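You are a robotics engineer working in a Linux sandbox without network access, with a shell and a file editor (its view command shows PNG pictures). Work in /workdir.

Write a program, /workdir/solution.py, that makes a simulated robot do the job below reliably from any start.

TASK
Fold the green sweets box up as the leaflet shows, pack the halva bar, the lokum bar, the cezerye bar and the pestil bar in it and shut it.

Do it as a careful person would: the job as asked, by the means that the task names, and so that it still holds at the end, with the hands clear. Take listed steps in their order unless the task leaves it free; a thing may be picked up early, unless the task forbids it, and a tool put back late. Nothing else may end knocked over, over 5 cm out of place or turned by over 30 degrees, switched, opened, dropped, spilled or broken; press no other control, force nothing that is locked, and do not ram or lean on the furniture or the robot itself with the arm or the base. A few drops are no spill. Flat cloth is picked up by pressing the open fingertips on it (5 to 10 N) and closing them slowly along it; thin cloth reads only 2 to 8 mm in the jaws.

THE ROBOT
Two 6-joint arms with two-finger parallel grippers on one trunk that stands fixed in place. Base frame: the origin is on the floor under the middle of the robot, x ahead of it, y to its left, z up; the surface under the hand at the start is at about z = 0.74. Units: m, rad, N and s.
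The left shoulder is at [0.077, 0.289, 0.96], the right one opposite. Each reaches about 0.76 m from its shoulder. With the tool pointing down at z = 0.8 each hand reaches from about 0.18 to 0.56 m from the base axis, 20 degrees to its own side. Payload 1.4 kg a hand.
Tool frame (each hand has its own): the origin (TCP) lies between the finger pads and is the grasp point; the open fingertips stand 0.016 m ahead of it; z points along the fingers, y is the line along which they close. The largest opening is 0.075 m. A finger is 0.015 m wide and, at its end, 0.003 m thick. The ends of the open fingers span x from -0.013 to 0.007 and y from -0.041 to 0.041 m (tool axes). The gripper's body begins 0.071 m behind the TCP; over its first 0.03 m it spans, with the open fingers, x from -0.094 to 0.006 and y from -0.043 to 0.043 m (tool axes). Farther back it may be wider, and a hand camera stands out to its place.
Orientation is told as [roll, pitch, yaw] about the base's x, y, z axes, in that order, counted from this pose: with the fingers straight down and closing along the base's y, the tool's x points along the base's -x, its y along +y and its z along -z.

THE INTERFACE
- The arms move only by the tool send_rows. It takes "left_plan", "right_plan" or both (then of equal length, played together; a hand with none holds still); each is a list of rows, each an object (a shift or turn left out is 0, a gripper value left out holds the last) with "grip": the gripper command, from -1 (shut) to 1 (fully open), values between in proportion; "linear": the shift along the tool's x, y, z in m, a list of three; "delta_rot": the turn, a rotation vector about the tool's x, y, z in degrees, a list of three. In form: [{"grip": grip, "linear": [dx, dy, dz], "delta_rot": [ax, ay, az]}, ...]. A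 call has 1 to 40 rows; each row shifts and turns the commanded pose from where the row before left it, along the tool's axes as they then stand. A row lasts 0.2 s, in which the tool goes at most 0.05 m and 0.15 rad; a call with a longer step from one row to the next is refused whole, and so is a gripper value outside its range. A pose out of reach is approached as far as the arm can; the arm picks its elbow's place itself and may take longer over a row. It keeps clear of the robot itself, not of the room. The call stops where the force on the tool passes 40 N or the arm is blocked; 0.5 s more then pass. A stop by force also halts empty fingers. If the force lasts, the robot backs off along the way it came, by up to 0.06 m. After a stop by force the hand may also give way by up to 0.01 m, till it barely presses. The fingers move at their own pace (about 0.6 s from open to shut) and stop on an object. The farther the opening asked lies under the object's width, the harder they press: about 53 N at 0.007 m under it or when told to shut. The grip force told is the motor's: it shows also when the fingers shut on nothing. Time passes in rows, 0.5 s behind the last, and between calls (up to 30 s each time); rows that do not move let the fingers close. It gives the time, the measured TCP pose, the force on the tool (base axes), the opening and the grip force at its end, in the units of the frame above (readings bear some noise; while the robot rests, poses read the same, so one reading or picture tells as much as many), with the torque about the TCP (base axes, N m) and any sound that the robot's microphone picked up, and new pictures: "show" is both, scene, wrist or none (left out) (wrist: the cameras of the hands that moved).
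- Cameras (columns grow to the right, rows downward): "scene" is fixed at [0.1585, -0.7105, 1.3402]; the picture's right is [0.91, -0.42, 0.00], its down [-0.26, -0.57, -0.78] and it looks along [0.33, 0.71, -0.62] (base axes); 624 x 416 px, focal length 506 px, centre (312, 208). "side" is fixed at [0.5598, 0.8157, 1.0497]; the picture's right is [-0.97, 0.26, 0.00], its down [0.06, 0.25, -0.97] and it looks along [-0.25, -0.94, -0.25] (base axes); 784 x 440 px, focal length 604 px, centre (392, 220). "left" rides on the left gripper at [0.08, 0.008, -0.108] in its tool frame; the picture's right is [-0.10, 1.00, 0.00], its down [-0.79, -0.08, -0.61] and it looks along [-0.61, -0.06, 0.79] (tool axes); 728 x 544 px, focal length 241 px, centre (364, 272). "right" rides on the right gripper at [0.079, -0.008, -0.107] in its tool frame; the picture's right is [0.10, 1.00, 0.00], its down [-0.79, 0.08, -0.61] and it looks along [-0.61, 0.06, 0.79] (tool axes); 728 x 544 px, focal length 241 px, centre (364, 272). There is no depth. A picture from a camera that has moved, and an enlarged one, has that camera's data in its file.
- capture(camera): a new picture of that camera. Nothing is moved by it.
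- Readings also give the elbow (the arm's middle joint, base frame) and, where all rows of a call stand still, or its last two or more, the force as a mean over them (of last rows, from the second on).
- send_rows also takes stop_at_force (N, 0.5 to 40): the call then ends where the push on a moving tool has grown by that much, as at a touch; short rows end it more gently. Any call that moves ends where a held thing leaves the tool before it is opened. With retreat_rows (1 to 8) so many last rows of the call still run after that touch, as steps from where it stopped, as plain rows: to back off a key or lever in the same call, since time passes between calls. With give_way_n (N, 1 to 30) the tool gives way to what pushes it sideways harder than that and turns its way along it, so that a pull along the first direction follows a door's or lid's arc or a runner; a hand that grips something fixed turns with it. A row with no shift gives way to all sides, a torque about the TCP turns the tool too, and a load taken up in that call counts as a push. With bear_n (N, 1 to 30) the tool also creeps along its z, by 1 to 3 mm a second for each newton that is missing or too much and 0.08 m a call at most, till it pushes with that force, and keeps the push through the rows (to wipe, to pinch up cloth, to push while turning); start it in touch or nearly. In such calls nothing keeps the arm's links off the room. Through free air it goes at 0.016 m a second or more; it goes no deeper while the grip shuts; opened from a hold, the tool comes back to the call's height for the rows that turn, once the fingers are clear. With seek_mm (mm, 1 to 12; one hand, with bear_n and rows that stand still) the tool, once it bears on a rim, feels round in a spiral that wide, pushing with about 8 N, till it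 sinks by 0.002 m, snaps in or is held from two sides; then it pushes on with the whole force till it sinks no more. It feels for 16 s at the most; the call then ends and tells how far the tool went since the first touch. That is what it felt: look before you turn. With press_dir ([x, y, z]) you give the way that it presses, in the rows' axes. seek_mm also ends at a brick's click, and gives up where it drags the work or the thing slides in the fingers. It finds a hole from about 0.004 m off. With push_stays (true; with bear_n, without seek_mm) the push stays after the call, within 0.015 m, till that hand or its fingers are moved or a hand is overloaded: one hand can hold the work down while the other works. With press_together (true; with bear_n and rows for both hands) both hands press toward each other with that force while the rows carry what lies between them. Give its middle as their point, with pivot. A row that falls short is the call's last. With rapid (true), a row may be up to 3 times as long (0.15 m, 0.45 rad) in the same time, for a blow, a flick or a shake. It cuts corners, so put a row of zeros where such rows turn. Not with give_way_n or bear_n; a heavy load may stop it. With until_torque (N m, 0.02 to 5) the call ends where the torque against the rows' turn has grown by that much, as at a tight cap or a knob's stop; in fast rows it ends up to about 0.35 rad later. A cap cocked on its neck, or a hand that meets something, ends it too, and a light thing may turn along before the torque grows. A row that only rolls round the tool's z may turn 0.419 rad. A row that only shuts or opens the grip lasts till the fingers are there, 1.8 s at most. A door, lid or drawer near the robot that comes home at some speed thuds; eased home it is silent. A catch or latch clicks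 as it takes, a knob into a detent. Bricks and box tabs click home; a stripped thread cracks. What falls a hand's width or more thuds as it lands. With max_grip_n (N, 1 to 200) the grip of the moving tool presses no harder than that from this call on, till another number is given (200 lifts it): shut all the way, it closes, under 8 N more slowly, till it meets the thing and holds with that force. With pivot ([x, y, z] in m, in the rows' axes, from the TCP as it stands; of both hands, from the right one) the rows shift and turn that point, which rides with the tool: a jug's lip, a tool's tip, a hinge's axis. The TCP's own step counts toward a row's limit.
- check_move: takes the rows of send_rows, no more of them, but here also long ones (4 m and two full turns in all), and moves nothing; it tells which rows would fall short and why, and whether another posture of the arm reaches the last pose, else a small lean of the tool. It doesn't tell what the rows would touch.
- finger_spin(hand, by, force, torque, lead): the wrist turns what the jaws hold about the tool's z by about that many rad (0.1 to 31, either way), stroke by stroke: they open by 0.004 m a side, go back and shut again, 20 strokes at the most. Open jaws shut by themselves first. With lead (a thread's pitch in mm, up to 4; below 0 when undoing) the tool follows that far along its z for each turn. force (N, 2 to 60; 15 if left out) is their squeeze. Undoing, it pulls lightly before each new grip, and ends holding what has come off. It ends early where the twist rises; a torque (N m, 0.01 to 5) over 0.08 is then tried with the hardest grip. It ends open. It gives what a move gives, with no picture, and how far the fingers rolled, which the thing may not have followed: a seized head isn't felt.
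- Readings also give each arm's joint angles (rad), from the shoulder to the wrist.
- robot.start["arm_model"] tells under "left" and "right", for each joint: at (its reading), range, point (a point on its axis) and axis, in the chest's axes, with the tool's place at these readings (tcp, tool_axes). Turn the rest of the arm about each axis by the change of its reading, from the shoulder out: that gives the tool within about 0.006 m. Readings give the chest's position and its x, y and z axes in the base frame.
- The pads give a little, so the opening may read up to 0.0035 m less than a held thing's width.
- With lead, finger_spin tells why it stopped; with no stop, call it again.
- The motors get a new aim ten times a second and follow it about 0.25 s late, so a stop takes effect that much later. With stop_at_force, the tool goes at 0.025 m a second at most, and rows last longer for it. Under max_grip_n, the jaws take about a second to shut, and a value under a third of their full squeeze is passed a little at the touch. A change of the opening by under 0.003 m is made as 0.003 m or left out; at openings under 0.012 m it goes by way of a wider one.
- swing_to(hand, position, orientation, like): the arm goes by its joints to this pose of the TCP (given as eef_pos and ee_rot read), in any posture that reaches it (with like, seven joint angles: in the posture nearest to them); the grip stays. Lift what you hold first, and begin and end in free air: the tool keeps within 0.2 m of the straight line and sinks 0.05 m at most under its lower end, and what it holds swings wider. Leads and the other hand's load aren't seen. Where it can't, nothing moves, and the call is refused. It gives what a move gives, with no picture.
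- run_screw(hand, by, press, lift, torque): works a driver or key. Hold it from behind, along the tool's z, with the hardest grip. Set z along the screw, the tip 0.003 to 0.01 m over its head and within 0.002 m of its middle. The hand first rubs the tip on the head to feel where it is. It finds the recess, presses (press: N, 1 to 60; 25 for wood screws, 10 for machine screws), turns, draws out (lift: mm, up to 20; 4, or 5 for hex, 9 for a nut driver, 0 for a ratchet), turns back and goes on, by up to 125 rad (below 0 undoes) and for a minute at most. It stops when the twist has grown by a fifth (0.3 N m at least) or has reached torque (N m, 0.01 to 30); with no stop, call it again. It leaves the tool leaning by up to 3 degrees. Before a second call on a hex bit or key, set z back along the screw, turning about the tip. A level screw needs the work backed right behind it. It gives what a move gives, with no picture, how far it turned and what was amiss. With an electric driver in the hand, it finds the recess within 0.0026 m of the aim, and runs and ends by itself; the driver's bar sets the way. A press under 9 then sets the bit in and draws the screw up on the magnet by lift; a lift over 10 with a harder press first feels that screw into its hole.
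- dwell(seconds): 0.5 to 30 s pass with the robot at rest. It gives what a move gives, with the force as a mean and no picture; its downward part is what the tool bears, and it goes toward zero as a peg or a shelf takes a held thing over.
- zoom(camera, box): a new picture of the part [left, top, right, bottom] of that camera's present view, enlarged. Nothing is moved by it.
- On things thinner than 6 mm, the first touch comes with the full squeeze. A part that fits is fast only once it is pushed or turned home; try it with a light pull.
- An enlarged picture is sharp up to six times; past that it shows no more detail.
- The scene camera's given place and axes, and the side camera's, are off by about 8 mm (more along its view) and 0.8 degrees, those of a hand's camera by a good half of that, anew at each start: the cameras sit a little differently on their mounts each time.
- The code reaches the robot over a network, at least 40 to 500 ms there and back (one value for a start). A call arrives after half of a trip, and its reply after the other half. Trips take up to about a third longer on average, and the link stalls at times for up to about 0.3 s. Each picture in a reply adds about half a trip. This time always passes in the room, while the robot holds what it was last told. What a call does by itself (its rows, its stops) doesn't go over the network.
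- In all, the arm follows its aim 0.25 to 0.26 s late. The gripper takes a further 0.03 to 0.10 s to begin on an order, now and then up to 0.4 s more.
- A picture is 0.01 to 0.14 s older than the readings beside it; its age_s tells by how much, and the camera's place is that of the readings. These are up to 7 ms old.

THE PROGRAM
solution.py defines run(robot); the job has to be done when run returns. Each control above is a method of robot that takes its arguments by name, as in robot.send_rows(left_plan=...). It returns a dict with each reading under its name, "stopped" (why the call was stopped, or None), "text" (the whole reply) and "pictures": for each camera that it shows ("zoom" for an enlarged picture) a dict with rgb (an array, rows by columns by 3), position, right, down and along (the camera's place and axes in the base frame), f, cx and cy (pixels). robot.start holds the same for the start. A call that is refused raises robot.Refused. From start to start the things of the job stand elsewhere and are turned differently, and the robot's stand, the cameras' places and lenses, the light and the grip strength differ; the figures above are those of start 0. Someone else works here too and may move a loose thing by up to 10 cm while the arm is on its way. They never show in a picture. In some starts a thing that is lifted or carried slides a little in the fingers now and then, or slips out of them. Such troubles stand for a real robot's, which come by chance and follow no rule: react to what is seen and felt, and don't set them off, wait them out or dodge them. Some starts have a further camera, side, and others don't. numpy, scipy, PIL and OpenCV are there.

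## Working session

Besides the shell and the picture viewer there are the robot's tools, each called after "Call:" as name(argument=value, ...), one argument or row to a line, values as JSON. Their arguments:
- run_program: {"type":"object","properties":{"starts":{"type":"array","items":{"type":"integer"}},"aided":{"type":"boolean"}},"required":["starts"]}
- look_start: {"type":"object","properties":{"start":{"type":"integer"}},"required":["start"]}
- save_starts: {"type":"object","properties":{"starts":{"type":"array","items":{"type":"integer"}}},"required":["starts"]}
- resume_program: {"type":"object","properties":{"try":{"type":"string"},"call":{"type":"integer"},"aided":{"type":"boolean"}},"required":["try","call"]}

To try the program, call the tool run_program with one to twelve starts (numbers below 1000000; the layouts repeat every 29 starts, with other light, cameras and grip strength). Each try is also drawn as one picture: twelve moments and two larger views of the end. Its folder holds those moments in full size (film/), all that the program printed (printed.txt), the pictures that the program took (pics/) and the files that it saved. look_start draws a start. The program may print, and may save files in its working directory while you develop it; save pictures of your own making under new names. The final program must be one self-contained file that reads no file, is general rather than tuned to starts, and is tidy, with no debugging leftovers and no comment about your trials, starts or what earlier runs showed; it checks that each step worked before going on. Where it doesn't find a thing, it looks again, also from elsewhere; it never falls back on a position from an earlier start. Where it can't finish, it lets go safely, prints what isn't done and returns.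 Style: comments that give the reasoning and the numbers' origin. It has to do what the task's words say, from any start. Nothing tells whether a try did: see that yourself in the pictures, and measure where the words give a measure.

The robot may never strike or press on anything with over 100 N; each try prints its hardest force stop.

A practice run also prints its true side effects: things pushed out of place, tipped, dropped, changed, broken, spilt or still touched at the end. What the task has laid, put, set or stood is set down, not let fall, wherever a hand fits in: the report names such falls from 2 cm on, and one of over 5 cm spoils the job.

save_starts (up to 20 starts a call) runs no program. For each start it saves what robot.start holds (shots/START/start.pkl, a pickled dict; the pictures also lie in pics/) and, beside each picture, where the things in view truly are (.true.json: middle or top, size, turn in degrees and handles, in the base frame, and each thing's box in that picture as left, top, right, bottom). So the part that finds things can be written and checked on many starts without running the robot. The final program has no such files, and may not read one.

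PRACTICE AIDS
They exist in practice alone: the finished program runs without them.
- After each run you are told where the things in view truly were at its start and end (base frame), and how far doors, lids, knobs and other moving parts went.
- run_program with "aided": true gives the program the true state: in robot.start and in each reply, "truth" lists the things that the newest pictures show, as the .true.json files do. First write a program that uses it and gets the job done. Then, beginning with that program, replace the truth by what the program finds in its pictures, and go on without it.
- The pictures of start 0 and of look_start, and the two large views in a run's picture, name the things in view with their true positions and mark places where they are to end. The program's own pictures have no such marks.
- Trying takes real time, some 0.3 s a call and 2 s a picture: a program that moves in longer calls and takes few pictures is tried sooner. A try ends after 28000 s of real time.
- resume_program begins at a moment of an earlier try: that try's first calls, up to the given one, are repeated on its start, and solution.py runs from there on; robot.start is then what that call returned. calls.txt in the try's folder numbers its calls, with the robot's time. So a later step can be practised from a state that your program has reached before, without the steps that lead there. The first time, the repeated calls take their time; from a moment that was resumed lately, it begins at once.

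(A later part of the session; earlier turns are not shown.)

```bash
cd /workdir && cat dev/fold.py | head -330
```

```text
# ---------------------------------------------------------------- a fingertip on a panel
def _finger_edges():
    """Points along the four long edges of a finger: x, y from the pad, z."""
    up = np.r_[np.arange(0, 0.016, 0.001), np.arange(0.016, 0.047, 0.002)]
    thick = 0.0025 + 0.17 * up + 0.25 * np.maximum(up - 0.026, 0)
    front, rear = 0 * up + 0.006, -0.0053 - 0.85 * up
    return np.concatenate([np.c_[x, y, TIP[2] - up] for x, y in ((front, 0 * up), (front, thick), (rear, 0 * up), (rear, 0.0013 + thick / 2))])
FINGER_EDGES = _finger_edges()
SHUT_EDGES = np.r_[FINGER_EDGES, FINGER_EDGES * [1, -1, 1]]

def within(name, uv):
    """Whether points in the flat blank's axes lie on a panel (its convex hull)."""
    ring = cv2.convexHull(PANELS[name]['outline'].astype(np.float32))[:, 0].astype(float)
    t = np.roll(ring, -1, 0) - ring
    return np.all(uv @ np.c_[t[:, 1], -t[:, 0]].T <= np.sum(ring * np.c_[t[:, 1], -t[:, 0]], 1) + 1e-7, -1)

def normal(box, name, face=-1):
    return face * box.frames()[0][NAMES.index(name)][:, 2]

def way_off(box, name, face=-1):
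    """The way off a panel's face: along its normal, but never down into the table."""
    away = normal(box, name, face)
    away[2] = max(away[2], 0)
    return away / np.linalg.norm(away)

def touch(box, name, spot, R, opening, face=-1, finger=None):
    """TCP places, one for each R, at which a fingertip lies on a face of a panel (-1: the box's outside) at `spot` (mm).
    Where the finger's shank meets the panel's edge first, it stays that much short.
    `finger` is the side (+-1 along the tool's y) of the one that touches, if the jaws are open.
    Also gives the places of contact in the flat blank's axes."""
    Rs, ts = box.frames()
    Rp, t = Rs[NAMES.index(name)], ts[NAMES.index(name)]
    if finger is None:
        rays, tip = SHUT_EDGES @ R.transpose(0, 2, 1), R @ TIP
    else:
        side = np.stack([1 + 0 * finger, finger, 1 + 0 * finger], -1)[:, None]
        rays = ((FINGER_EDGES + [0, opening / 2, 0]) * side) @ R.transpose(0, 2, 1)
        tip = R @ TIP + R[..., 1] * finger[:, None] * opening / 2
    p = box.at(*spot, 0, name) - tip
    # The tip stays a centimetre under the panel's highest edge, so that this can't slip off it.
    brim = (PANELS[name]['outline'] @ Rp[2, :2]).max() + t[2]
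    away = way_off(box, name, face)
    p[:, 2] = np.maximum(np.minimum(p[:, 2], brim - 0.010 - 0.1 * min(brim - TABLE, 0.04) + 0.022 * away[2] - tip[:, 2]), box.pos[2] - rays[..., 2].min(1))
    local, d = (p[:, None] + rays - t) @ Rp, away @ Rp
    shift = (face * CARD / 2 - local[..., 2]) / d[2]
    hits = local[..., :2] + shift[..., None] * d[:2]
    shift = np.where(within(name, hits), shift, 0)
    return p + shift.max(1)[:, None] * away, hits[np.arange(len(p)), shift.argmax(1)]

def lever(name, uv):
    """How far points of a panel are from its crease."""
    x, y, _ = PANELS[name]['axis']
    return np.abs((uv - PANELS[name]['pivot'][:2]) @ [-y, x])

# A crease bent this far (degrees) ... keeps this much; past about 115 degrees it is crushed and keeps more.
PEAKS, KEPT = (0, 12, 42, 106, 138, 160), (0, 0, 17, 56, 78, 90)
def keeps(peak):
    return np.interp(peak, PEAKS, KEPT)

def turns(angles, axis):
    return rv(np.radians(angles)[:, None] * np.eye(3)[axis])

# ---------------------------------------------------------------- strokes
def joined(parts):
    return sum(parts.values(), []) if isinstance(parts, dict) else parts

class Stroke:
    """A move in many variants. keys(box, k) lists its steps for the variants k, in named parts if it has any; the first
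    and last are in free air. `touching` names the panels that the fingers are meant to meet."""
    def __init__(self, box, keys, cost, touching):
        steps = joined(keys(box, np.arange(len(cost))))
        self.box, self.keys, self.touching = box, keys, touching
        self.limit = dict.fromkeys(HANDS, 2.0)     # the ease that something else allows each hand and variant
        self.held = len(steps)                     # for how many steps the other hand holds the box
        self.helper = None                         # the stroke that it does after that
        self.failed = []                           # the hand and its axes in each try that has failed
        self.cost = cost + np.max([s.cost + 0 * cost for s in steps], 0)
        hardest = np.argmax([np.abs(s.push).max() for s in steps])
        farthest = np.argmax([np.abs(s.p - steps[1].p).mean() for s in steps])
        self.samples = [steps[i] for i in sorted({*np.linspace(0, len(steps) - 1, 9).astype(int), 1, hardest, farthest})]
        # How well the hand clears the box itself is the same wherever the box lies.
        self.bound = np.full(len(cost), 1.3)
        for s in self.samples:
            k, balls = np.flatnonzero(self.bound > 0), hand_balls(s.opening)
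            if len(k):
                c = s.p[k, None] + balls[:, :3] @ s.R[k].transpose(0, 2, 1)
                self.bound[k] = np.minimum(self.bound[k], clearance(c, balls[:, 3], panel_blocks(s.box), touching))
    def rate(self, W, h, box, quick=False, most=60, mate=NOBODY):
        """The best variants for a hand, with their ease less their cost; reach sifts them before clearance does."""
        samples = [s if box is self.box else s.carried(self.box, box) for s in (self.samples[2::3] if quick else self.samples)]
        score = np.minimum(self.bound, self.limit[h])
        # An arm's errors go with its posture, so after a failure the hand had better come turned by 30 degrees or more.
        R = self.axes(box)
        cost = self.cost + 0.15 * min(len(self.failed), 3) * sum(np.exp(-2 * np.sum((R - Q) ** 2, (1, 2))) for g, Q in self.failed if g == h)
        k = np.flatnonzero(score > 0.15)
        score = score[k]
        for step in ('reach', 'clearance'):
            for s in samples:
                if len(k):
                    new = (W.hands[h].chain.ik(s.p[k], s.R[k])[1] - 0.03) / 0.2 if step == 'reach' else ease(W, h, s.p[k], s.R[k], s.opening, s.box, mate, self.touching, 0.1, s.push[k])
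                    score = np.minimum(score, new)
                    k, score = k[score > 0.15], score[score > 0.15]
            if step == 'reach' and mate is not NOBODY and len(k):
                s = samples[len(samples) // 2]
                score = np.minimum(score, ease(W, h, s.p[k], s.R[k], s.opening, s.box, mate, self.touching, 0.1, s.push[k]))
                k, score = k[score > 0.15], score[score > 0.15]
            order = np.argsort(cost[k] - score)
            if step == 'reach':
                order = order[:150:3] if quick else order[:400]
            k, score = k[order], score[order]
        return [(worth, h, i) for worth, i in zip(score - cost[k], k[:most])]
    def axes(self, box):
        """The hand's axes in each variant as it sets to work."""
        return box.R @ self.box.R.T @ self.samples[2].R
    def steps(self, box, i):
        return [s.one() for s in joined(self.keys(box, np.array([i])))]
    def parts(self, box, i):
        return {name: [s.one() for s in part] for name, part in self.keys(box, np.array([i])).items()}

def sweep(W, h, steps):
    """The balls of an arm along a stroke."""
    return shape_of(W, h, [steps[j] for j in np.linspace(0, len(steps) - 1, 11).astype(int)])

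def press_poses(W, h, places, states, mate, force):
    """Poses of the shut fingers on these places (listed best first), best first, each with its worth."""
    i, lean, toward, spin = grid(np.arange(len(places)), (12, 26, 38, 50), np.arange(0, 360, 30), np.arange(0, 360, 24))
    R = leaning(lean, toward, spin)
    p = np.array(places)[i] - apply(R, lowest_corner(R))
    cost = 0.002 * lean + 0.02 * i
    _, room, joints = W.hands[h].chain.ik(p, R)
    score = np.minimum((room - 0.03) / 0.2, 1.3)
    if len(mate[0]):
        # Crossed arms lock each other in: each wrist has to keep to its own side of the other.
        apart = (joints[:, 1, 1, None] - mate[0][:, 4 - ARM_BALLS, 1]) * (1 if h == 'left' else -1)
        score = np.minimum(score, 0.4 + apart.min(1) / 0.1)
    for box, who in [(states[0], (mate[0][::max(1, len(mate[0]) - 1)], [], mate[2]))] + [(b, NOBODY) for b in states[1:]] + [(states[0], mate)]:
        k = np.flatnonzero(score > 0.15)
        k = k[np.argsort((cost - score)[k])]
        if who is mate:
            score[k[150:]], k = 0, k[:150]
        if len(k):
            score[k] = np.minimum(score[k], ease(W, h, p[k], R[k], 0.0, box, who, ROLL * int(places[0][2] > TABLE + 0.02), floor=0.15, push=np.r_[-force * UP, 0, 0, 0]))
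    return [(score[k] - cost[k], (p[k], R[k])) for k in np.argsort(cost - score)[:4] if score[k] > 0.15]

def look_again(W, h):
    """A last look from a hand before it touches the box; if that has been moved, the stroke has to be planned anew."""
    before = W.box
    W.loosen(0.002, 1)
    look(W, [h])
    if max(np.linalg.norm(W.box.at(0, y) - before.at(0, y)) for y in (-100, 100)) > 0.025:
        raise Trouble('the box has moved')

def press(W, h, pose):
    """Come down on the box from just above, looking first, and keep it pressed on the table."""
    before = W.box
    look_again(W, h)
    p, R = carried(pose, before, W.box)
    move(W, h, [Key(p + 0.004 * UP, R)] + [Key(p, R, loads=[(-u * HOLD * UP, TIP)]) for u in (0.2, 0.6, 1)])
    W.hands[h].holds = True

HOLD = 14.0     # N: with this the table's friction takes the few newtons with which the other hand pushes
def pair(W, stroke, box, spots):
    """The best hand and variant for a stroke with the box at this place, and poses for the other hand on the spots."""
    options = sorted(sum((stroke.rate(W, h, box) for h in HANDS), []), reverse=True)
    best = -9, None, None, None
    for worth, h, i in options[:1] + options[2:40:7]:
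        if worth < best[0] + 0.15:
            break
        if not spots:
            return worth, h, i, None
        steps = stroke.steps(box, i)
        if stroke.helper:
            worth = min(worth, max(stroke.helper.rate(W, other(h), box, mate=sweep(W, h, steps[stroke.held - 2:-5])), default=(-9,))[0])
        steps = steps[:stroke.held]
        states = [steps[j].box for j in np.linspace(0, len(steps) - 4, 6).astype(int)]
        poses = press_poses(W, other(h), [box.at(*s) for s in spots], states, sweep(W, h, steps), HOLD)
        if poses and min(worth, poses[0][0]) > best[0]:
            best = min(worth, poses[0][0]), h, i, poses
    return best

# ---------------------------------------------------------------- sliding the box to where a stroke is easy
def shifted(box, d):
    """The box moved by x, y (m) and turned (degrees)."""
    return Box(box.pos + [d[0], d[1], 0], Rz(d[2]) @ box.R, box.ang)

def tall(bar):
    """A bar's block drawn out upward and downward, so that a gap to it is the one seen from above."""
    return bar[0], bar[1], bar[2] + UP

def slide_path(W, d):
    """The steps of a slide, which turns the box before, while or after shifting it, or None. The box must
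    meet nothing on the way, and its floor must stay where the table is known to be."""
    Rs, ts = W.box.frames()
    rim = (ts[E_PANEL] + apply(Rs[E_PANEL], E_POINT))[::3] - W.box.pos
    end = shifted(W.box, d)
    if any(cv2.pointPolygonTest(W.table, end.at(x, y)[:2].tolist(), False) < 0 for x in (-90, 90) for y in (-60, 60)):
        return None
    blocks = [TRUNK['plate'], TRUNK['column']] + [tall(b) if name in BARS else b for name, b in W.things.items()]
    for corner in np.array([np.array(d) / 2, (d[0], d[1], 0), (0, 0, d[2])]):
        path = np.concatenate([np.linspace(a, b, int(np.abs((b - a) / [0.02, 0.02, 7]).max()) + 2) for a, b in ((0 * corner, corner), (corner, d))])
        points = np.array([W.box.pos + [x, y, 0] + rim @ Rz(turn).T for x, y, turn in path])
        gaps = np.array([block_gap(points, 0, b).min(1) for b in blocks])
        if np.all(gaps.min(1) >= np.minimum(0.012, gaps[:, 0] - 0.001)):
            return path
    return None

def handles(box):
    """Places where the jaws can pinch a standing wall: panel, spot and the bearing of its outside."""
    out = [('side' + t, (s * 120, y), 90 - 90 * s) for t, s in SIDES for y in (0, -30, 30) if box.ang['side' + t] > 55]
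    return out + [('front', (x, -90), -90) for x in (0, -40, 40) if min(box.ang[n] for n in ('front', 'top', 'inner')) > 80]

def drag_stroke(box, path):
    """The open fingertips press on the floor and take the box along, since they grip it twice as well as the table does."""
    out, side, flip = grid(np.arange(0, 180, 20), np.arange(-40, 41, 10), (90, -90))
    R_all = turns(out, 2) @ turns(side, 0) @ turns(flip, 2) @ R0
    def keys(box, k):
        def key(d, press, ahead=np.zeros(3)):
            b = shifted(box, d)
            R, pull = b.R @ R_all[k], 0.3 * ahead * [1, 1, 0] / (np.linalg.norm(ahead[:2]) + 0.001)
            return Key(b.at(0, 0, 1.5) - apply(R, lowest_corner(R) * [1, 0, 1]), R, 0.06, b, [(press * (pull - UP), TIP)])
        on = [key(path[0], press) for press in (2, 6, 12)] + [key(b, 12, b - a) for a, b in zip(path, path[1:])] + [key(path[-1], press) for press in (8, 2)]
        return [on[0].off(z * UP) for z in (0.025, 0.005)] + on + [on[-1].off(z * UP) for z in (0.006, 0.03)]
    return Stroke(box, keys, 0.003 * np.abs(side), ())

def slide_stroke(box, path, only=None):
    """The jaws pinch a wall and take the box along, lifted a little so that they don't press it on the table."""
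    grips = [g for g in handles(box) if only in (None, g[0])]
    if not grips:
        return drag_stroke(box, path)
    j, side, flip = grid(np.arange(len(grips)), np.arange(-40, 41, 10), (90, -90))
    out = np.array([g[2] for g in grips])[j]
    R_all = turns(out, 2) @ turns(side, 0) @ turns(flip, 2) @ R0
    def keys(box, k):
        def key(d, lift, opening):
            b = shifted(box, d)
            R = b.R @ R_all[k]
            return Key(np.array([b.at(*spot, 0, name) for name, spot, _ in grips])[j[k]] + lift * UP - R @ TIP, R, max(opening, 0.004), b, ask=opening)
        first = [key(path[0], 0.05, 0.034), key(path[0], 0, 0.034)] + [key(path[0], 0, 0)] * 5
        return first + [key(d, 0.004, 0) for d in path] + [key(path[-1], 0, 0)] + [key(path[-1], z, 0.034) for z in (0, 0, 0.05)]
    return Stroke(box, keys, 0.003 * np.abs(side) + 0.03 * (j % 3 > 0), [g[0] for g in grips] + ['top', 'inner'])

def better_place(W, stroke, spots, now):
    """The slide that makes a stroke easiest for the least effort, or None; found by sampling ever closer round the best."""
    def effort(d):
        return 0.1 + 1.2 * np.hypot(d[0], d[1]) + 0.002 * abs(d[2])
    found = []
    for spread in (1, 1.5, 0.5, 0.3):
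        middle = max(found)[1] if found and spread < 1 else np.r_[(np.array([0.38, 0]) - W.box.pos[:2]) / 2, 0]
        tries = middle + spread * RNG.normal(0, 1, (200, 3)) * [0.04, 0.06, 30]
        for d in itertools.islice((d for d in tries if slide_path(W, d) is not None), 20):
            b = shifted(W.box, d)
            worths = [max(stroke.rate(W, h, b, True), default=(-1,))[0] for h in HANDS]
            if stroke.helper:
                worths = np.minimum(worths, [max(stroke.helper.rate(W, other(h), b, True), default=(-1,))[0] for h in HANDS])
            if spots:
                far = [np.linalg.norm(b.pos[:2] - W.hands[other(h)].chain.foot[:2]) for h in HANDS]
                worths = np.minimum(worths, (0.64 - np.array(far)) / 0.1)
            found.append((min(max(worths), 1.0) - effort(d), tuple(d)))
    guesses, slides = map(np.array, zip(*found, (-9, (0, 0, 0))))
    best, worth, d = (now, None), now, slides[-1]
    for _ in range(20):
        # The guesses leave out how the two arms hinder each other, so round a place that has proved poor they count for less.
        guesses -= np.exp(-np.sum(((slides - d) / (0.05, 0.05, 20)) ** 2, 1)) * np.maximum(guesses - max(worth, -0.2), 0)
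        if guesses.max() < best[0] + 0.1:
            break
        d = slides[guesses.argmax()]
        worth = min(pair(W, stroke, shifted(W.box, d), spots)[0], pair(W, slide_stroke(W.box, slide_path(W, d)), W.box, ())[0] + 0.4, 1.0) - effort(d)
        if worth > max(best[0], -1):
            best = worth, d
    return best[1]

def slide(W, d):
    reached = perform(W, slide_stroke(W.box, slide_path(W, d)), may_slide=False, max_grip_n=20)
    W.box = reached.box.with_(W.box.ang)
    W.loosen(0.008, 3)
    observe(W)

def choose(W, stroke, spots=(), may_slide=True):
    """As `pair`, after sliding the box to a better place if that pays."""
    worth, h, i, poses = pair(W, stroke, W.box, spots)
    for _ in range(3):
        d = better_place(W, stroke, spots, worth) if may_slide and worth < 0.55 else None
        if d is None:
            break
        note('SLIDE', round(worth, 2), np.round(d, 3))
        slide(W, d)
        worth, h, i, poses = pair(W, stroke, W.box, spots)
        if worth > 0.4:
            break
    note('READY', str(h), i, round(worth, 2))
    return worth, h, i, poses

def get_ready(W, stroke, spots=(), may_slide=True):
    """Bring one hand to the stroke's start and set the other on the floor at one of the spots. Gives hand and variant."""
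    stroke.failed = W.tried[:] if may_slide else []
    _, h, i, poses = choose(W, stroke, spots, may_slide)
    if h is None:
        raise Trouble('out of reach')
    if may_slide:
        W.tried.append((h, stroke.axes(W.box)[i]))
    g, steps = other(h), stroke.steps(W.box, i)[:stroke.held]
    holder, mate = W.hands[g], sweep(W, h, steps)
    p, R = holder.true()
    stays = min(ease(W, g, p[None] + 0.004 * UP, R[None], holder.width, s.box, mate, ROLL * int(p[2] > TABLE + 0.04), push=holder.push)[0] for s in steps[::4])
    if spots and holder.holds and stays > 0.7 and min(np.linalg.norm(W.box.at(*s) - holder.tip()) for s in spots) < 0.025:
        way = find_way(W, h, (steps[0].p, steps[0].R), steps[0].opening)
        if way is not None:
            follow_way(W, h, way, steps[0].opening)
            return h, i
    let_go(W, g)
    if not spots and stays < 0.9:
        park(W, g, mate)
    travel(W, h, (steps[0].p, steps[0].R), steps[0].opening)
    if not spots:
        return h, i
    for _, (p, R) in poses:
        way = find_way(W, g, (p + 0.02 * UP, R), 0.0)
        if way is not None:
            follow_way(W, g, way, 0.0)
            press(W, g, (p, R))
            return h, i
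    raise Trouble('no way for the holding hand')

def push_stroke(box, name, spots, there, back, carry=0.0, crush=0.0, face=-1, touching=(), count=2500):
    """Shut fingertips push a panel through `there`, a list of crease angles, press on it with the force `crush`, and let it
    come `back`. While the panel is low the finger's shank carries its edge by friction, pressing against it with `carry`."""
    path = there + back
    j = RNG.integers(len(spots), size=count)
    lean, toward, spin, follow = (RNG.uniform(0, 1, (count, 4)) ** [0.7, 1, 1, 2] * [52, 360, 360, 0.6]).T
```

```bash
cd /workdir && cat dev/fold.py | tail -n +331
```

```text
    R_all = box.R.T @ leaning(lean, toward, spin)
    # The hand may turn along with the panel by the share `follow`.
    turned = [lg(box.R.T @ box.with_(a).frames()[0][NAMES.index(name)] @ box.with_(path[len(path) // 3]).frames()[0][NAMES.index(name)].T @ box.R) for a in path]
    def keys(box, k):
        out = []
        for angles, turn in zip(path, turned):
            b, R = box.with_(angles), box.R @ rv(follow[k, None] * turn) @ R_all[k]
            p, uv = np.zeros((len(k), 3)), np.zeros((len(k), 2))
            for n in np.unique(j[k]):
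                p[j[k] == n], uv[j[k] == n] = touch(b, name, spots[n], R[j[k] == n], 0.0, face)
            outward, away = normal(b, name, face), way_off(b, name, face)
            key = Key(p, R, 0.0, b, [(-carry * np.clip(-outward[2] / 0.5 - 0.3, 0, 1) * away, TIP)])
            # Bad are a contact near the crease, a finger that points away from the face, and one that overhangs a low edge.
            key.into, key.cost = -away, 30 * np.maximum(lever(name, np.array(spots[0]) / 1000) - 0.004 - lever(name, uv), 0)
            key.cost += 0.3 * np.maximum(R[..., 2] @ outward, 0)
            key.rise = np.clip(-2 * outward[2], 0, 1) * np.clip((outward[2] + 0.94) * 8, 0, 1)
            if outward[2] < -0.6:
                rays = SHUT_EDGES @ R.transpose(0, 2, 1)
                height, ahead = rays[..., 2] - rays[..., 2].min(1, keepdims=True), -rays @ away
                ramp = np.degrees((np.where(height < 0.004, ahead, -1).max(1) - np.where(height < 0.018, ahead, -1).max(1)) / 0.014)
                key.cost += 0.004 * (25 - np.degrees(-R[..., 2] @ away)).clip(0) + 0.04 * np.maximum(-12 - ramp, 0)
            out.append(key)
        def off(key):
            return [key.off(-0.007 * key.into), key.off(-0.009 * key.into - 0.035 * key.R[..., 2])]
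        ends, peak = off(out[0])[::-1] + off(out[-1]), out[len(there) - 1]
        # Leaning the force downward, as far as friction allows, keeps it from shoving the box.
        down = (peak.into - 0.4 * UP) / np.linalg.norm(peak.into - 0.4 * UP)
        hard = [peak.plus(u * crush * down) for u in (0.25, 0.5, 0.75, 1, 1, 1, 1, 0.6, 0.25) if crush]
        for key in out[len(there):]:
            key.into = None
        return ends[:2] + out[:len(there)] + hard + out[len(there):] + ends[2:]
    return Stroke(box, keys, 0.002 * lean + 0.04 * j + 0.15 * follow, (name, *touching))

def jaw_axes(out, tilt, side, flip):
    """Tool axes, in the box's, with the jaws closing along the bearing `out`; `tilt` lifts the outer finger."""
    return Rz(out) @ Ry(-tilt) @ turns(side, 0) @ turns(flip, 2) @ R0

def jaw_tip(out, side, flip, which, opening):
    """The lowest corner of the outer (1) or inner (-1) finger's pad, in tool axes."""
    R = jaw_axes(out, 0, side, flip)
    return np.c_[lowest_corner(R)[:, 0], which * np.sign(R[..., 1] @ Rz(out)[:, 0]) * opening / 2, 0 * side + TIP[2]]

def scoop_stroke(box, shares, name, edges, out, rise, press=27.0, span=0.066):
    """One fingertip presses the card on the table, the other squeezes a panel's cut edge and lifts it by friction
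    as the hand tilts. `shares` tells how the bend spreads over the creases between the two."""
    j, side, flip = grid(np.arange(len(edges)), np.arange(-40, 41, 8), (90, -90))
    def keys(box, k):
        o, under = box.R @ Rz(out)[:, 0], box.at(*edges[0], -1.5, name)[2] - (box.pos[2] - CARD / 2)
        def tip(which, w):
            return jaw_tip(out, side[k], flip[k], which, w)
        def key(a, inner, outer, opening=None):
            b, w = box.with_({n: box.ang[n] + share * a for n, share in shares.items()}), span - 2.2e-6 * a ** 2
            # The outer fingertip starts on the table, and stays as far `under` the edge as it is then.
            edge = np.array([b.at(*e, -1.5, name) for e in edges])[j[k]]
            high, far = edge[0, 2] - (box.pos[2] + CARD / 2), np.hypot(w, under)
            R = box.R @ jaw_axes(out, np.degrees(np.arcsin(high / far) - np.arcsin(under / far)), side[k], flip[k])
            foot, w = edge - high * UP - np.sqrt(far ** 2 - high ** 2) * o, opening or w
            # The squeeze takes nearly all of the inner fingertip's friction, so the arm helps with 4 N.
            loads = [(-inner * press * UP, tip(-1, w)), (-outer * press * UP - 4 * o * (inner == 1), tip(1, w))]
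            return Key(foot - apply(R, tip(-1, w)), R, w, b, loads, opening or 0.0)
        down, end = key(0, 0.15, 0.15, OPEN), key(rise, 0.3, 0, OPEN)
        close = [down, key(0, 0.45, 0.4, OPEN)] + [key(0, 0.5, 0.35)] * 4 + [key(0, 1, 0)]
        close[-1].least = span - 0.02
        # Slowly, since the jaws have to close on as the edge rises.
        lift = sum(([key(a, 1, 0)] * 3 for a in range(4, rise + 1, 4)), [])
        rest = box.with_({n: max(keeps(end.box.ang[n]), box.ang[n]) for n in shares})
        return [down.off(0.02 * UP), down.off(0.004 * UP), *close, *lift, end] + [end.off(z * UP + 0.003 * o, box=rest) for z in (0.006, 0.03)]
    return Stroke(box, keys, 0.004 * np.abs(side) + 0.03 * j, (name, *shares))

HEEL = np.array([-0.094, 0, -0.071])      # the far edge of the gripper's body, in tool axes
def roll_stroke(box, reach=26):
    """One finger of the open jaws pushes the inner wall over and down, `reach` mm from its crease; the other
    catches the front wall from outside. Then the two pinch the double wall, and the gripper's body presses it home."""
    far, lean, flip, most = grid((42, 53, 64), np.arange(-20, 21, 10), (90, -90), (22, 30, 38))
    x, side = np.sign(flip) * far, -np.sign(flip) * lean
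    # The pictures tell the two creases apart only roughly, so the hand sets out from no more than what they can have kept.
    start = np.array([box.ang[n] for n in ROLL])
    start = np.r_[min(start[0], 52), start[1:] * 95 / max(start[1:].sum(), 95)]
    curl = max(start[1] + start[2] + 15, 60)
    def state(over):
        # A crease that has not been bent far yet is much stiffer than one that has.
        top = min(start[1] + (over - start[1:].sum()) * np.interp(start[2], (15, 40), (0.75, 0.5)), 90)
        return np.interp(over, (60, 100, 130, 152), (74, 80, 86, 90)), top, over - top
    path = [*np.linspace(start, state(curl), 7)] + [state(a) for a in np.linspace(curl, 158, 14)[1:]]
    def keys(box, k):
        def push(angles):
            b, over = box.with_(dict(zip(ROLL, angles))), angles[1] + angles[2]
            # Both pads stick, so the hand tilts to keep the outer one at one height on the front wall.
            _, y, z = box.local(b.at(0, -118.3 - reach, -1.5, 'inner'))
            R = box.R @ turns(np.minimum(most[k], np.degrees(np.arctan2(z - 16, y + 68))), 0) @ jaw_axes(90, 0, side[k], flip[k])
            lead = np.sign(R[..., 1] @ box.R[:, 1])
            p = np.zeros((len(k), 3))
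            for n in np.unique(x[k]):
                m = x[k] == n
                p[m] = touch(b, 'inner', (n, -118.3 - reach), R[m], 0.0, finger=lead[m])[0]
            # The other finger comes down well outside the front wall and only then closes in on it, with its tip or its pad.
            along, outward = R[..., 1] * lead[:, None], normal(b, 'front')
            to_brim = b.at(0, -111.5, -1.5, 'front') - p - R @ TIP
            gap = max((to_brim @ outward / -(along @ outward)).max(), -np.sum(to_brim * along, 1).min()) + np.interp(over, (100, 128), (0.012, 0))
            w = gap if over > 90 else np.clip(gap, 0.03, 0.05)
            if over > 122:
                return Key(p - along * w / 2, R, w, b, [(-5 * UP, TIP)])
            out = Key(p - along * w / 2, R, w, b, [(-normal(b, 'inner') * over / 70, TIP)])
            out.into = -normal(b, 'inner')
            return out
        bare = box.with_(dict.fromkeys((*ROLL, 'fear+', 'fear-'), 0))
        def astride(w, z, tilt=0, lean=0.0, force=0 * UP, at=TIP, grip=None):
            """The jaws `w` mm apart, their tips `z` mm high and the outer pad on the front wall's brim; they shut if given a grip."""
            R = box.R @ turns(np.full(len(k), tilt), 0) @ jaw_axes(90, 0, (1 - lean) * side[k] - lean * 27 * np.sign(flip[k]), flip[k])
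            tips = np.array([box.at(n, *(Rx(tilt) @ (0, w / 2, z - 45))[1:] + (-68.1, 45)) for n in x[k]])
            key = Key(tips - R @ TIP, R, w / 1000, bare, [(force, at)], 0.0 if grip else None)
            key.grip = grip
            return key
        def heel(w, z, force, grip=None):
            key = astride(12, z, -3, 1, -force * UP, HEEL, grip)
            key.opening, key.ask = w / 1000, 0.0 if grip else w / 1000
            return key
        pushes = [push(a) for a in path]
        first, away = pushes[0], way_off(pushes[0].box, 'inner')
        return {'near': [first.off(0.009 * away - 0.03 * first.R[..., 2]), first.off(0.007 * away)],
                'push': [key for key in pushes if key.into is not None],
                'pinch': [key for key in pushes if key.into is None] + [astride(w, 18, tilt, grip=25) for w, tilt in ((16, 2), (12, -1), (11, -3))],
                # The tabs clear the floor only while the wall's top is bent by less than 72 degrees. To unbend that, the
                # inner wall is let back until it is level, squeezed by its edge against its creases, and turned down.
                'unbend': [astride(w, z, force=2 * box.R[:, 1]) for w, z in ((25, 20), (40, 22), (50, 24), (60, 28), (60, 30))]
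                          + [astride(w, 30, tilt, grip=45) for w, tilt in ((52, 0), (48, 0), (47, -6), (46, -12), (46, -17), (46, -17))]
                          + [astride(62, z, tilt) for z, tilt in ((30, -14), (30, -7), (50, 0))],
                'lean': [astride(11, 18, -3, lean, grip=14) for lean in (0, 0.5, 1)] + [heel(10, 16, 4, 14), heel(10, 13, 9, 14)],
                # The pads' friction holds the wall up, so it sinks home only as the jaws open.
                'press': [heel(10, z, f, 14) for z, f in ((11, 14), (10, 20), (10, 24))] + [heel(18, 10, f) for f in (24, 27, 31, 12)],
                # Tabs that have landed on the floor short of their slots are dragged on to them.
                'drag': [heel(10, 11, 12, 22)] * 2,
                'rise': [heel(18, 11, 2)] + [heel(w, z, 0) for z, w in ((11, 20), (13, 45), (22, 70), (45, 70))],
                'leave': [astride(70, 85, 0, 0.5).off(-0.02 * box.R[:, 1])]}
    return Stroke(box, keys, 0.003 * np.abs(lean - 10) + 0.002 * np.abs(far - 53) + 0.004 * np.abs(most - 30), ROLL + ('fear+', 'fear-'))

def lid_state(total):
    """How a bend spreads over the creases of the back wall and the lid: the back wall goes first."""
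    lid = max(0.2 * total, total - 90)
    return {'back': total - lid, 'lid': lid}

def lift_stroke(box, rise=90):
    """The jaws pinch a wing lightly, so that it can turn between them, and take the lid over far enough to stay upright."""
    s, y, side, flip, follow = grid((1, -1), (200, 180), np.arange(-40, 41, 10), (90, -90), (0.45, 0.6, 0.75))
    upright = box.with_({'wing+': 90, 'wing-': 90})
    def keys(box, k):
        def key(a, opening, lift=0.0, out=0.0):
            b = Box(box.pos, box.R, {**upright.ang, **lid_state(a)})
            R = box.R @ turns(follow[k] * a, 0) @ jaw_axes(0, 0, side[k], flip[k])
            spots = np.array([b.at(n * 112, m, -out, 'wing' + '-+'[int(n > 0)]) for n, m in zip(s[k], y[k])])
            return Key(spots - lift * R[..., 2] - R @ TIP, R, max(opening, 0.004), b, ask=opening)
        rest = keeps(lid_state(rise)['back']) + keeps(lid_state(rise)['lid']) + 4
        return ([key(0, 0.046, 0.045, 8), key(0, 0.046, 0, 8)] + [key(0, 0, 0, out) for out in (8, 4, 0, 0, 0)]
                + [key(a, 0) for a in (*np.linspace(0, rise, 14)[1:], *np.linspace(rise, rest, 6)[1:])]
                + [key(rest, 0.046, 0, 8)] * 2 + [key(rest, 0.046, 0.04, 8)])
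    return Stroke(box, keys, 0.002 * np.abs(side) + 0.3 * (0.75 - follow), ('wing+', 'wing-'))

def seat_stroke(box):
    """The end of the shut fingers, set level across the double wall, presses its top down."""
    x, side, across, yaw = grid((-60, -40, -20, 0, 20, 40, 60), np.arange(-40, 41, 10), (-8, 0, 8, 16), (-30, -15, 0, 15, 30, 150, 165, 180, 195, 210))
    R_all = turns(-across, 0) @ turns(side, 1) @ jaw_axes(90, 0, 0 * side, yaw)
    def keys(box, k):
        R = box.R @ R_all[k]
        key = Key(np.array([box.at(n, -61.5, 47.5) for n in x[k]]) - apply(R, lowest_corner(R) * [0, 1, 1]), R, 0.0, box)
        return [key.off(0.03 * UP), key.off(0.007 * UP)] + [key.plus(-f * UP) for f in (3, 8, 14, 20, 26, 29, 12, 2)] + [key.off(0.006 * UP), key.off(0.03 * UP)]
    # What counts is how level the fingertip's end lies across the wall; its inner corner may be a little lower.
    slope = np.degrees(np.arctan(R_all[:, 2, 0] / R_all[:, 1, 0]))
    return Stroke(box, keys, 0.003 * np.abs(side) + 0.001 * np.abs(x) + 0.02 * np.abs(slope + 3) + 0.3 * np.abs(np.sin(np.radians(yaw))), ROLL)

def lid_over(box, total):
    """The back wall's and the lid's creases when the lid is pushed over: the wall goes on until it meets the ears."""
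    lid = max(box.ang['lid'], total - 90.5)
    return {'back': total - lid, 'lid': lid}

# The flap's tip passes the front wall's top when the lid is 163 degrees over, and clears it if it is bent by 98 degrees or more.
# The back wall gives way and the box may slide, so the finger goes 9 mm farther. At 167 it has to leave.
TUCKING = (155, 155, 155, 155, 159, 162, 165, 167)
def tuck_stroke(box, bent=118):
    """Shut fingertips push the flap in until it is `bent` that far, and keep it so while the lid comes down."""
    x, lean, toward, spin = grid((0, 30, -30), (36, 44, 52), np.arange(-130, -49, 20), np.arange(0, 360, 15))
    R_all, loose = leaning(lean, toward, spin), min(box.ang['flap'], bent)
    def keys(box, k):
        def key(total, flap):
            R, b = box.R @ R_all[k], box.with_({'back': 90.5, 'lid': total - 90.5, 'flap': flap})
            p, uv = np.zeros((len(k), 3)), np.zeros((len(k), 2))
            for n in np.unique(x[k]):
                p[x[k] == n], uv[x[k] == n] = touch(b, 'flap', (n, 260), R[x[k] == n], 0.0)
            # The crease takes about 0.06 N there for each degree.
            out = Key(p, R, 0.0, b, [(-0.06 * (flap - loose + 6) * normal(b, 'flap'), TIP)])
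            out.cost = 30 * np.maximum(0.019 - lever('flap', uv), 0)
            return out
        on = [key(*state) for state in zip(TUCKING[:1] + TUCKING, np.minimum(np.linspace(loose, 2 * bent - loose, 9), bent))]
        away = normal(on[0].box, 'flap')
        return ([on[0].off(d * away) for d in (0.025, 0.005)] + on[1:]
                + [on[-1].off(z * UP - y * box.R[:, 1]) for y, z in ((0.008, 0.004), (0.016, 0.008), (0.03, 0.014), (0.06, 0.035))])
    return Stroke(box, keys, 0.002 * np.abs(toward + 90) + 0.002 * np.abs(x) + 0.004 * np.abs(lean - 45), ('flap', 'lid'))

GRASP = np.array([0.0, 0.0, 0.010])     # the tool point that is put 4 mm over a bar's middle
# The hand leans along the bar, and takes it at or beside its middle. For a far bar the jaws may also come askew
# or tilted: they set it straight as they shut.
BAR_SIDE, BAR_FLIP, BAR_END, BAR_ALONG, BAR_ASKEW, BAR_TILT = grid(np.arange(-48, 49, 8), (90, -90), (90, -90), (0, 0.014, -0.014), (0, 18, -18, 35, -35), (0, 14, -14))
BAR_COST = 0.002 * np.abs(BAR_SIDE) + 5 * np.abs(BAR_ALONG) + 0.016 * np.abs(BAR_ASKEW) + 0.035 * np.abs(BAR_TILT)
BAR_AXES = jaw_axes(90, 0, BAR_SIDE, BAR_FLIP)
def bar_key(middle, R, k, lift, opening, box, ask=None):
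    middle, R = middle + R[..., 0] * BAR_ALONG[k, None], R @ BAR_AXES[k]
    return Key(middle + (0.004 + lift) * UP - R @ GRASP, R, opening, box, ask=ask)

def pick_stroke(box, name, bar, opening):
    """Take a bar off the table across its width."""
    def keys(box, k):
        def key(lift, opening, ask=None):
            return bar_key(bar[0], bar[1] @ turns(BAR_ASKEW[k], 2) @ turns(BAR_TILT[k], 0), k, lift, opening, box, ask)
        return [key(z, opening) for z in (0.06, 0.025, 0)] + [key(z, 2 * BAR[1], 0.0) for z in (0, 0.02, 0.04)]
    return Stroke(box, keys, BAR_COST + 2 * (opening < 0.05) * (BAR_ASKEW != 0), (name,))

def put_stroke(box, spot, turn=0.0):
    """Set a bar down with its middle at `spot` (mm, the box's axes), along the box's y or turned from that."""
    def keys(box, k):
        def key(lift, opening, ask=None):
            return bar_key(box.at(*spot), box.R @ turns(BAR_END[k] + turn, 2), k, lift, opening, box, ask)
        return [key(z, 2 * BAR[1], 0.0) for z in (0.07, 0.05, 0.024, 0.004, 0)] + [key(z, 0.039) for z in (0, 0.022, 0.07)]
    return Stroke(box, keys, BAR_COST, ('side+', 'side-'))
```

Call:
save_starts(
  starts=[1022,2001,2002,2003,2004,2005,2006,2007,2008,2009,2010,2011,2012,2013,2014,2015,2016,2017,2018,2019],
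)

```text
shots/1022: start.pkl, pics/000_scene.true.json, pics/000_right.true.json, pics/000_left.true.json, pics/000_side.true.json
shots/2001: start.pkl, pics/000_scene.true.json, pics/000_right.true.json, pics/000_left.true.json, pics/000_side.true.json
shots/2002: start.pkl, pics/000_scene.true.json, pics/000_right.true.json, pics/000_left.true.json, pics/000_side.true.json
shots/2003: start.pkl, pics/000_scene.true.json, pics/000_right.true.json, pics/000_left.true.json, pics/000_side.true.json
shots/2004: start.pkl, pics/000_scene.true.json, pics/000_right.true.json, pics/000_left.true.json, pics/000_side.true.json
shots/2005: start.pkl, pics/000_scene.true.json, pics/000_right.true.json, pics/000_left.true.json, pics/000_side.true.json
shots/2006: start.pkl, pics/000_scene.true.json, pics/000_right.true.json, pics/000_left.true.json, pics/000_side.true.json
shots/2007: start.pkl, pics/000_scene.true.json, pics/000_right.true.json, pics/000_left.true.json, pics/000_side.true.json
shots/2008: start.pkl, pics/000_scene.true.json, pics/000_right.true.json, pics/000_left.true.json, pics/000_side.true.json
shots/2009: start.pkl, pics/000_scene.true.json, pics/000_right.true.json, pics/000_left.true.json, pics/000_side.true.json
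shots/2010: start.pkl, pics/000_scene.true.json, pics/000_right.true.json, pics/000_left.true.json, pics/000_side.true.json
shots/2011: start.pkl, pics/000_scene.true.json, pics/000_right.true.json, pics/000_left.true.json, pics/000_side.true.json
shots/2012: start.pkl, pics/000_scene.true.json, pics/000_right.true.json, pics/000_left.true.json, pics/000_side.true.json
shots/2013: start.pkl, pics/000_scene.true.json, pics/000_right.true.json, pics/000_left.true.json, pics/000_side.true.json
shots/2014: start.pkl, pics/000_scene.true.json, pics/000_right.true.json, pics/000_left.true.json, pics/000_side.true.json
shots/2015: start.pkl, pics/000_scene.true.json, pics/000_right.true.json, pics/000_left.true.json, pics/000_side.true.json
shots/2016: start.pkl, pics/000_scene.true.json, pics/000_right.true.json, pics/000_left.true.json, pics/000_side.true.json
shots/2017: start.pkl, pics/000_scene.true.json, pics/000_right.true.json, pics/000_left.true.json, pics/000_side.true.json
shots/2018: start.pkl, pics/000_scene.true.json, pics/000_right.true.json, pics/000_left.true.json, pics/000_side.true.json
shots/2019: start.pkl, pics/000_scene.true.json, pics/000_right.true.json, pics/000_left.true.json, pics/000_side.true.json
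```

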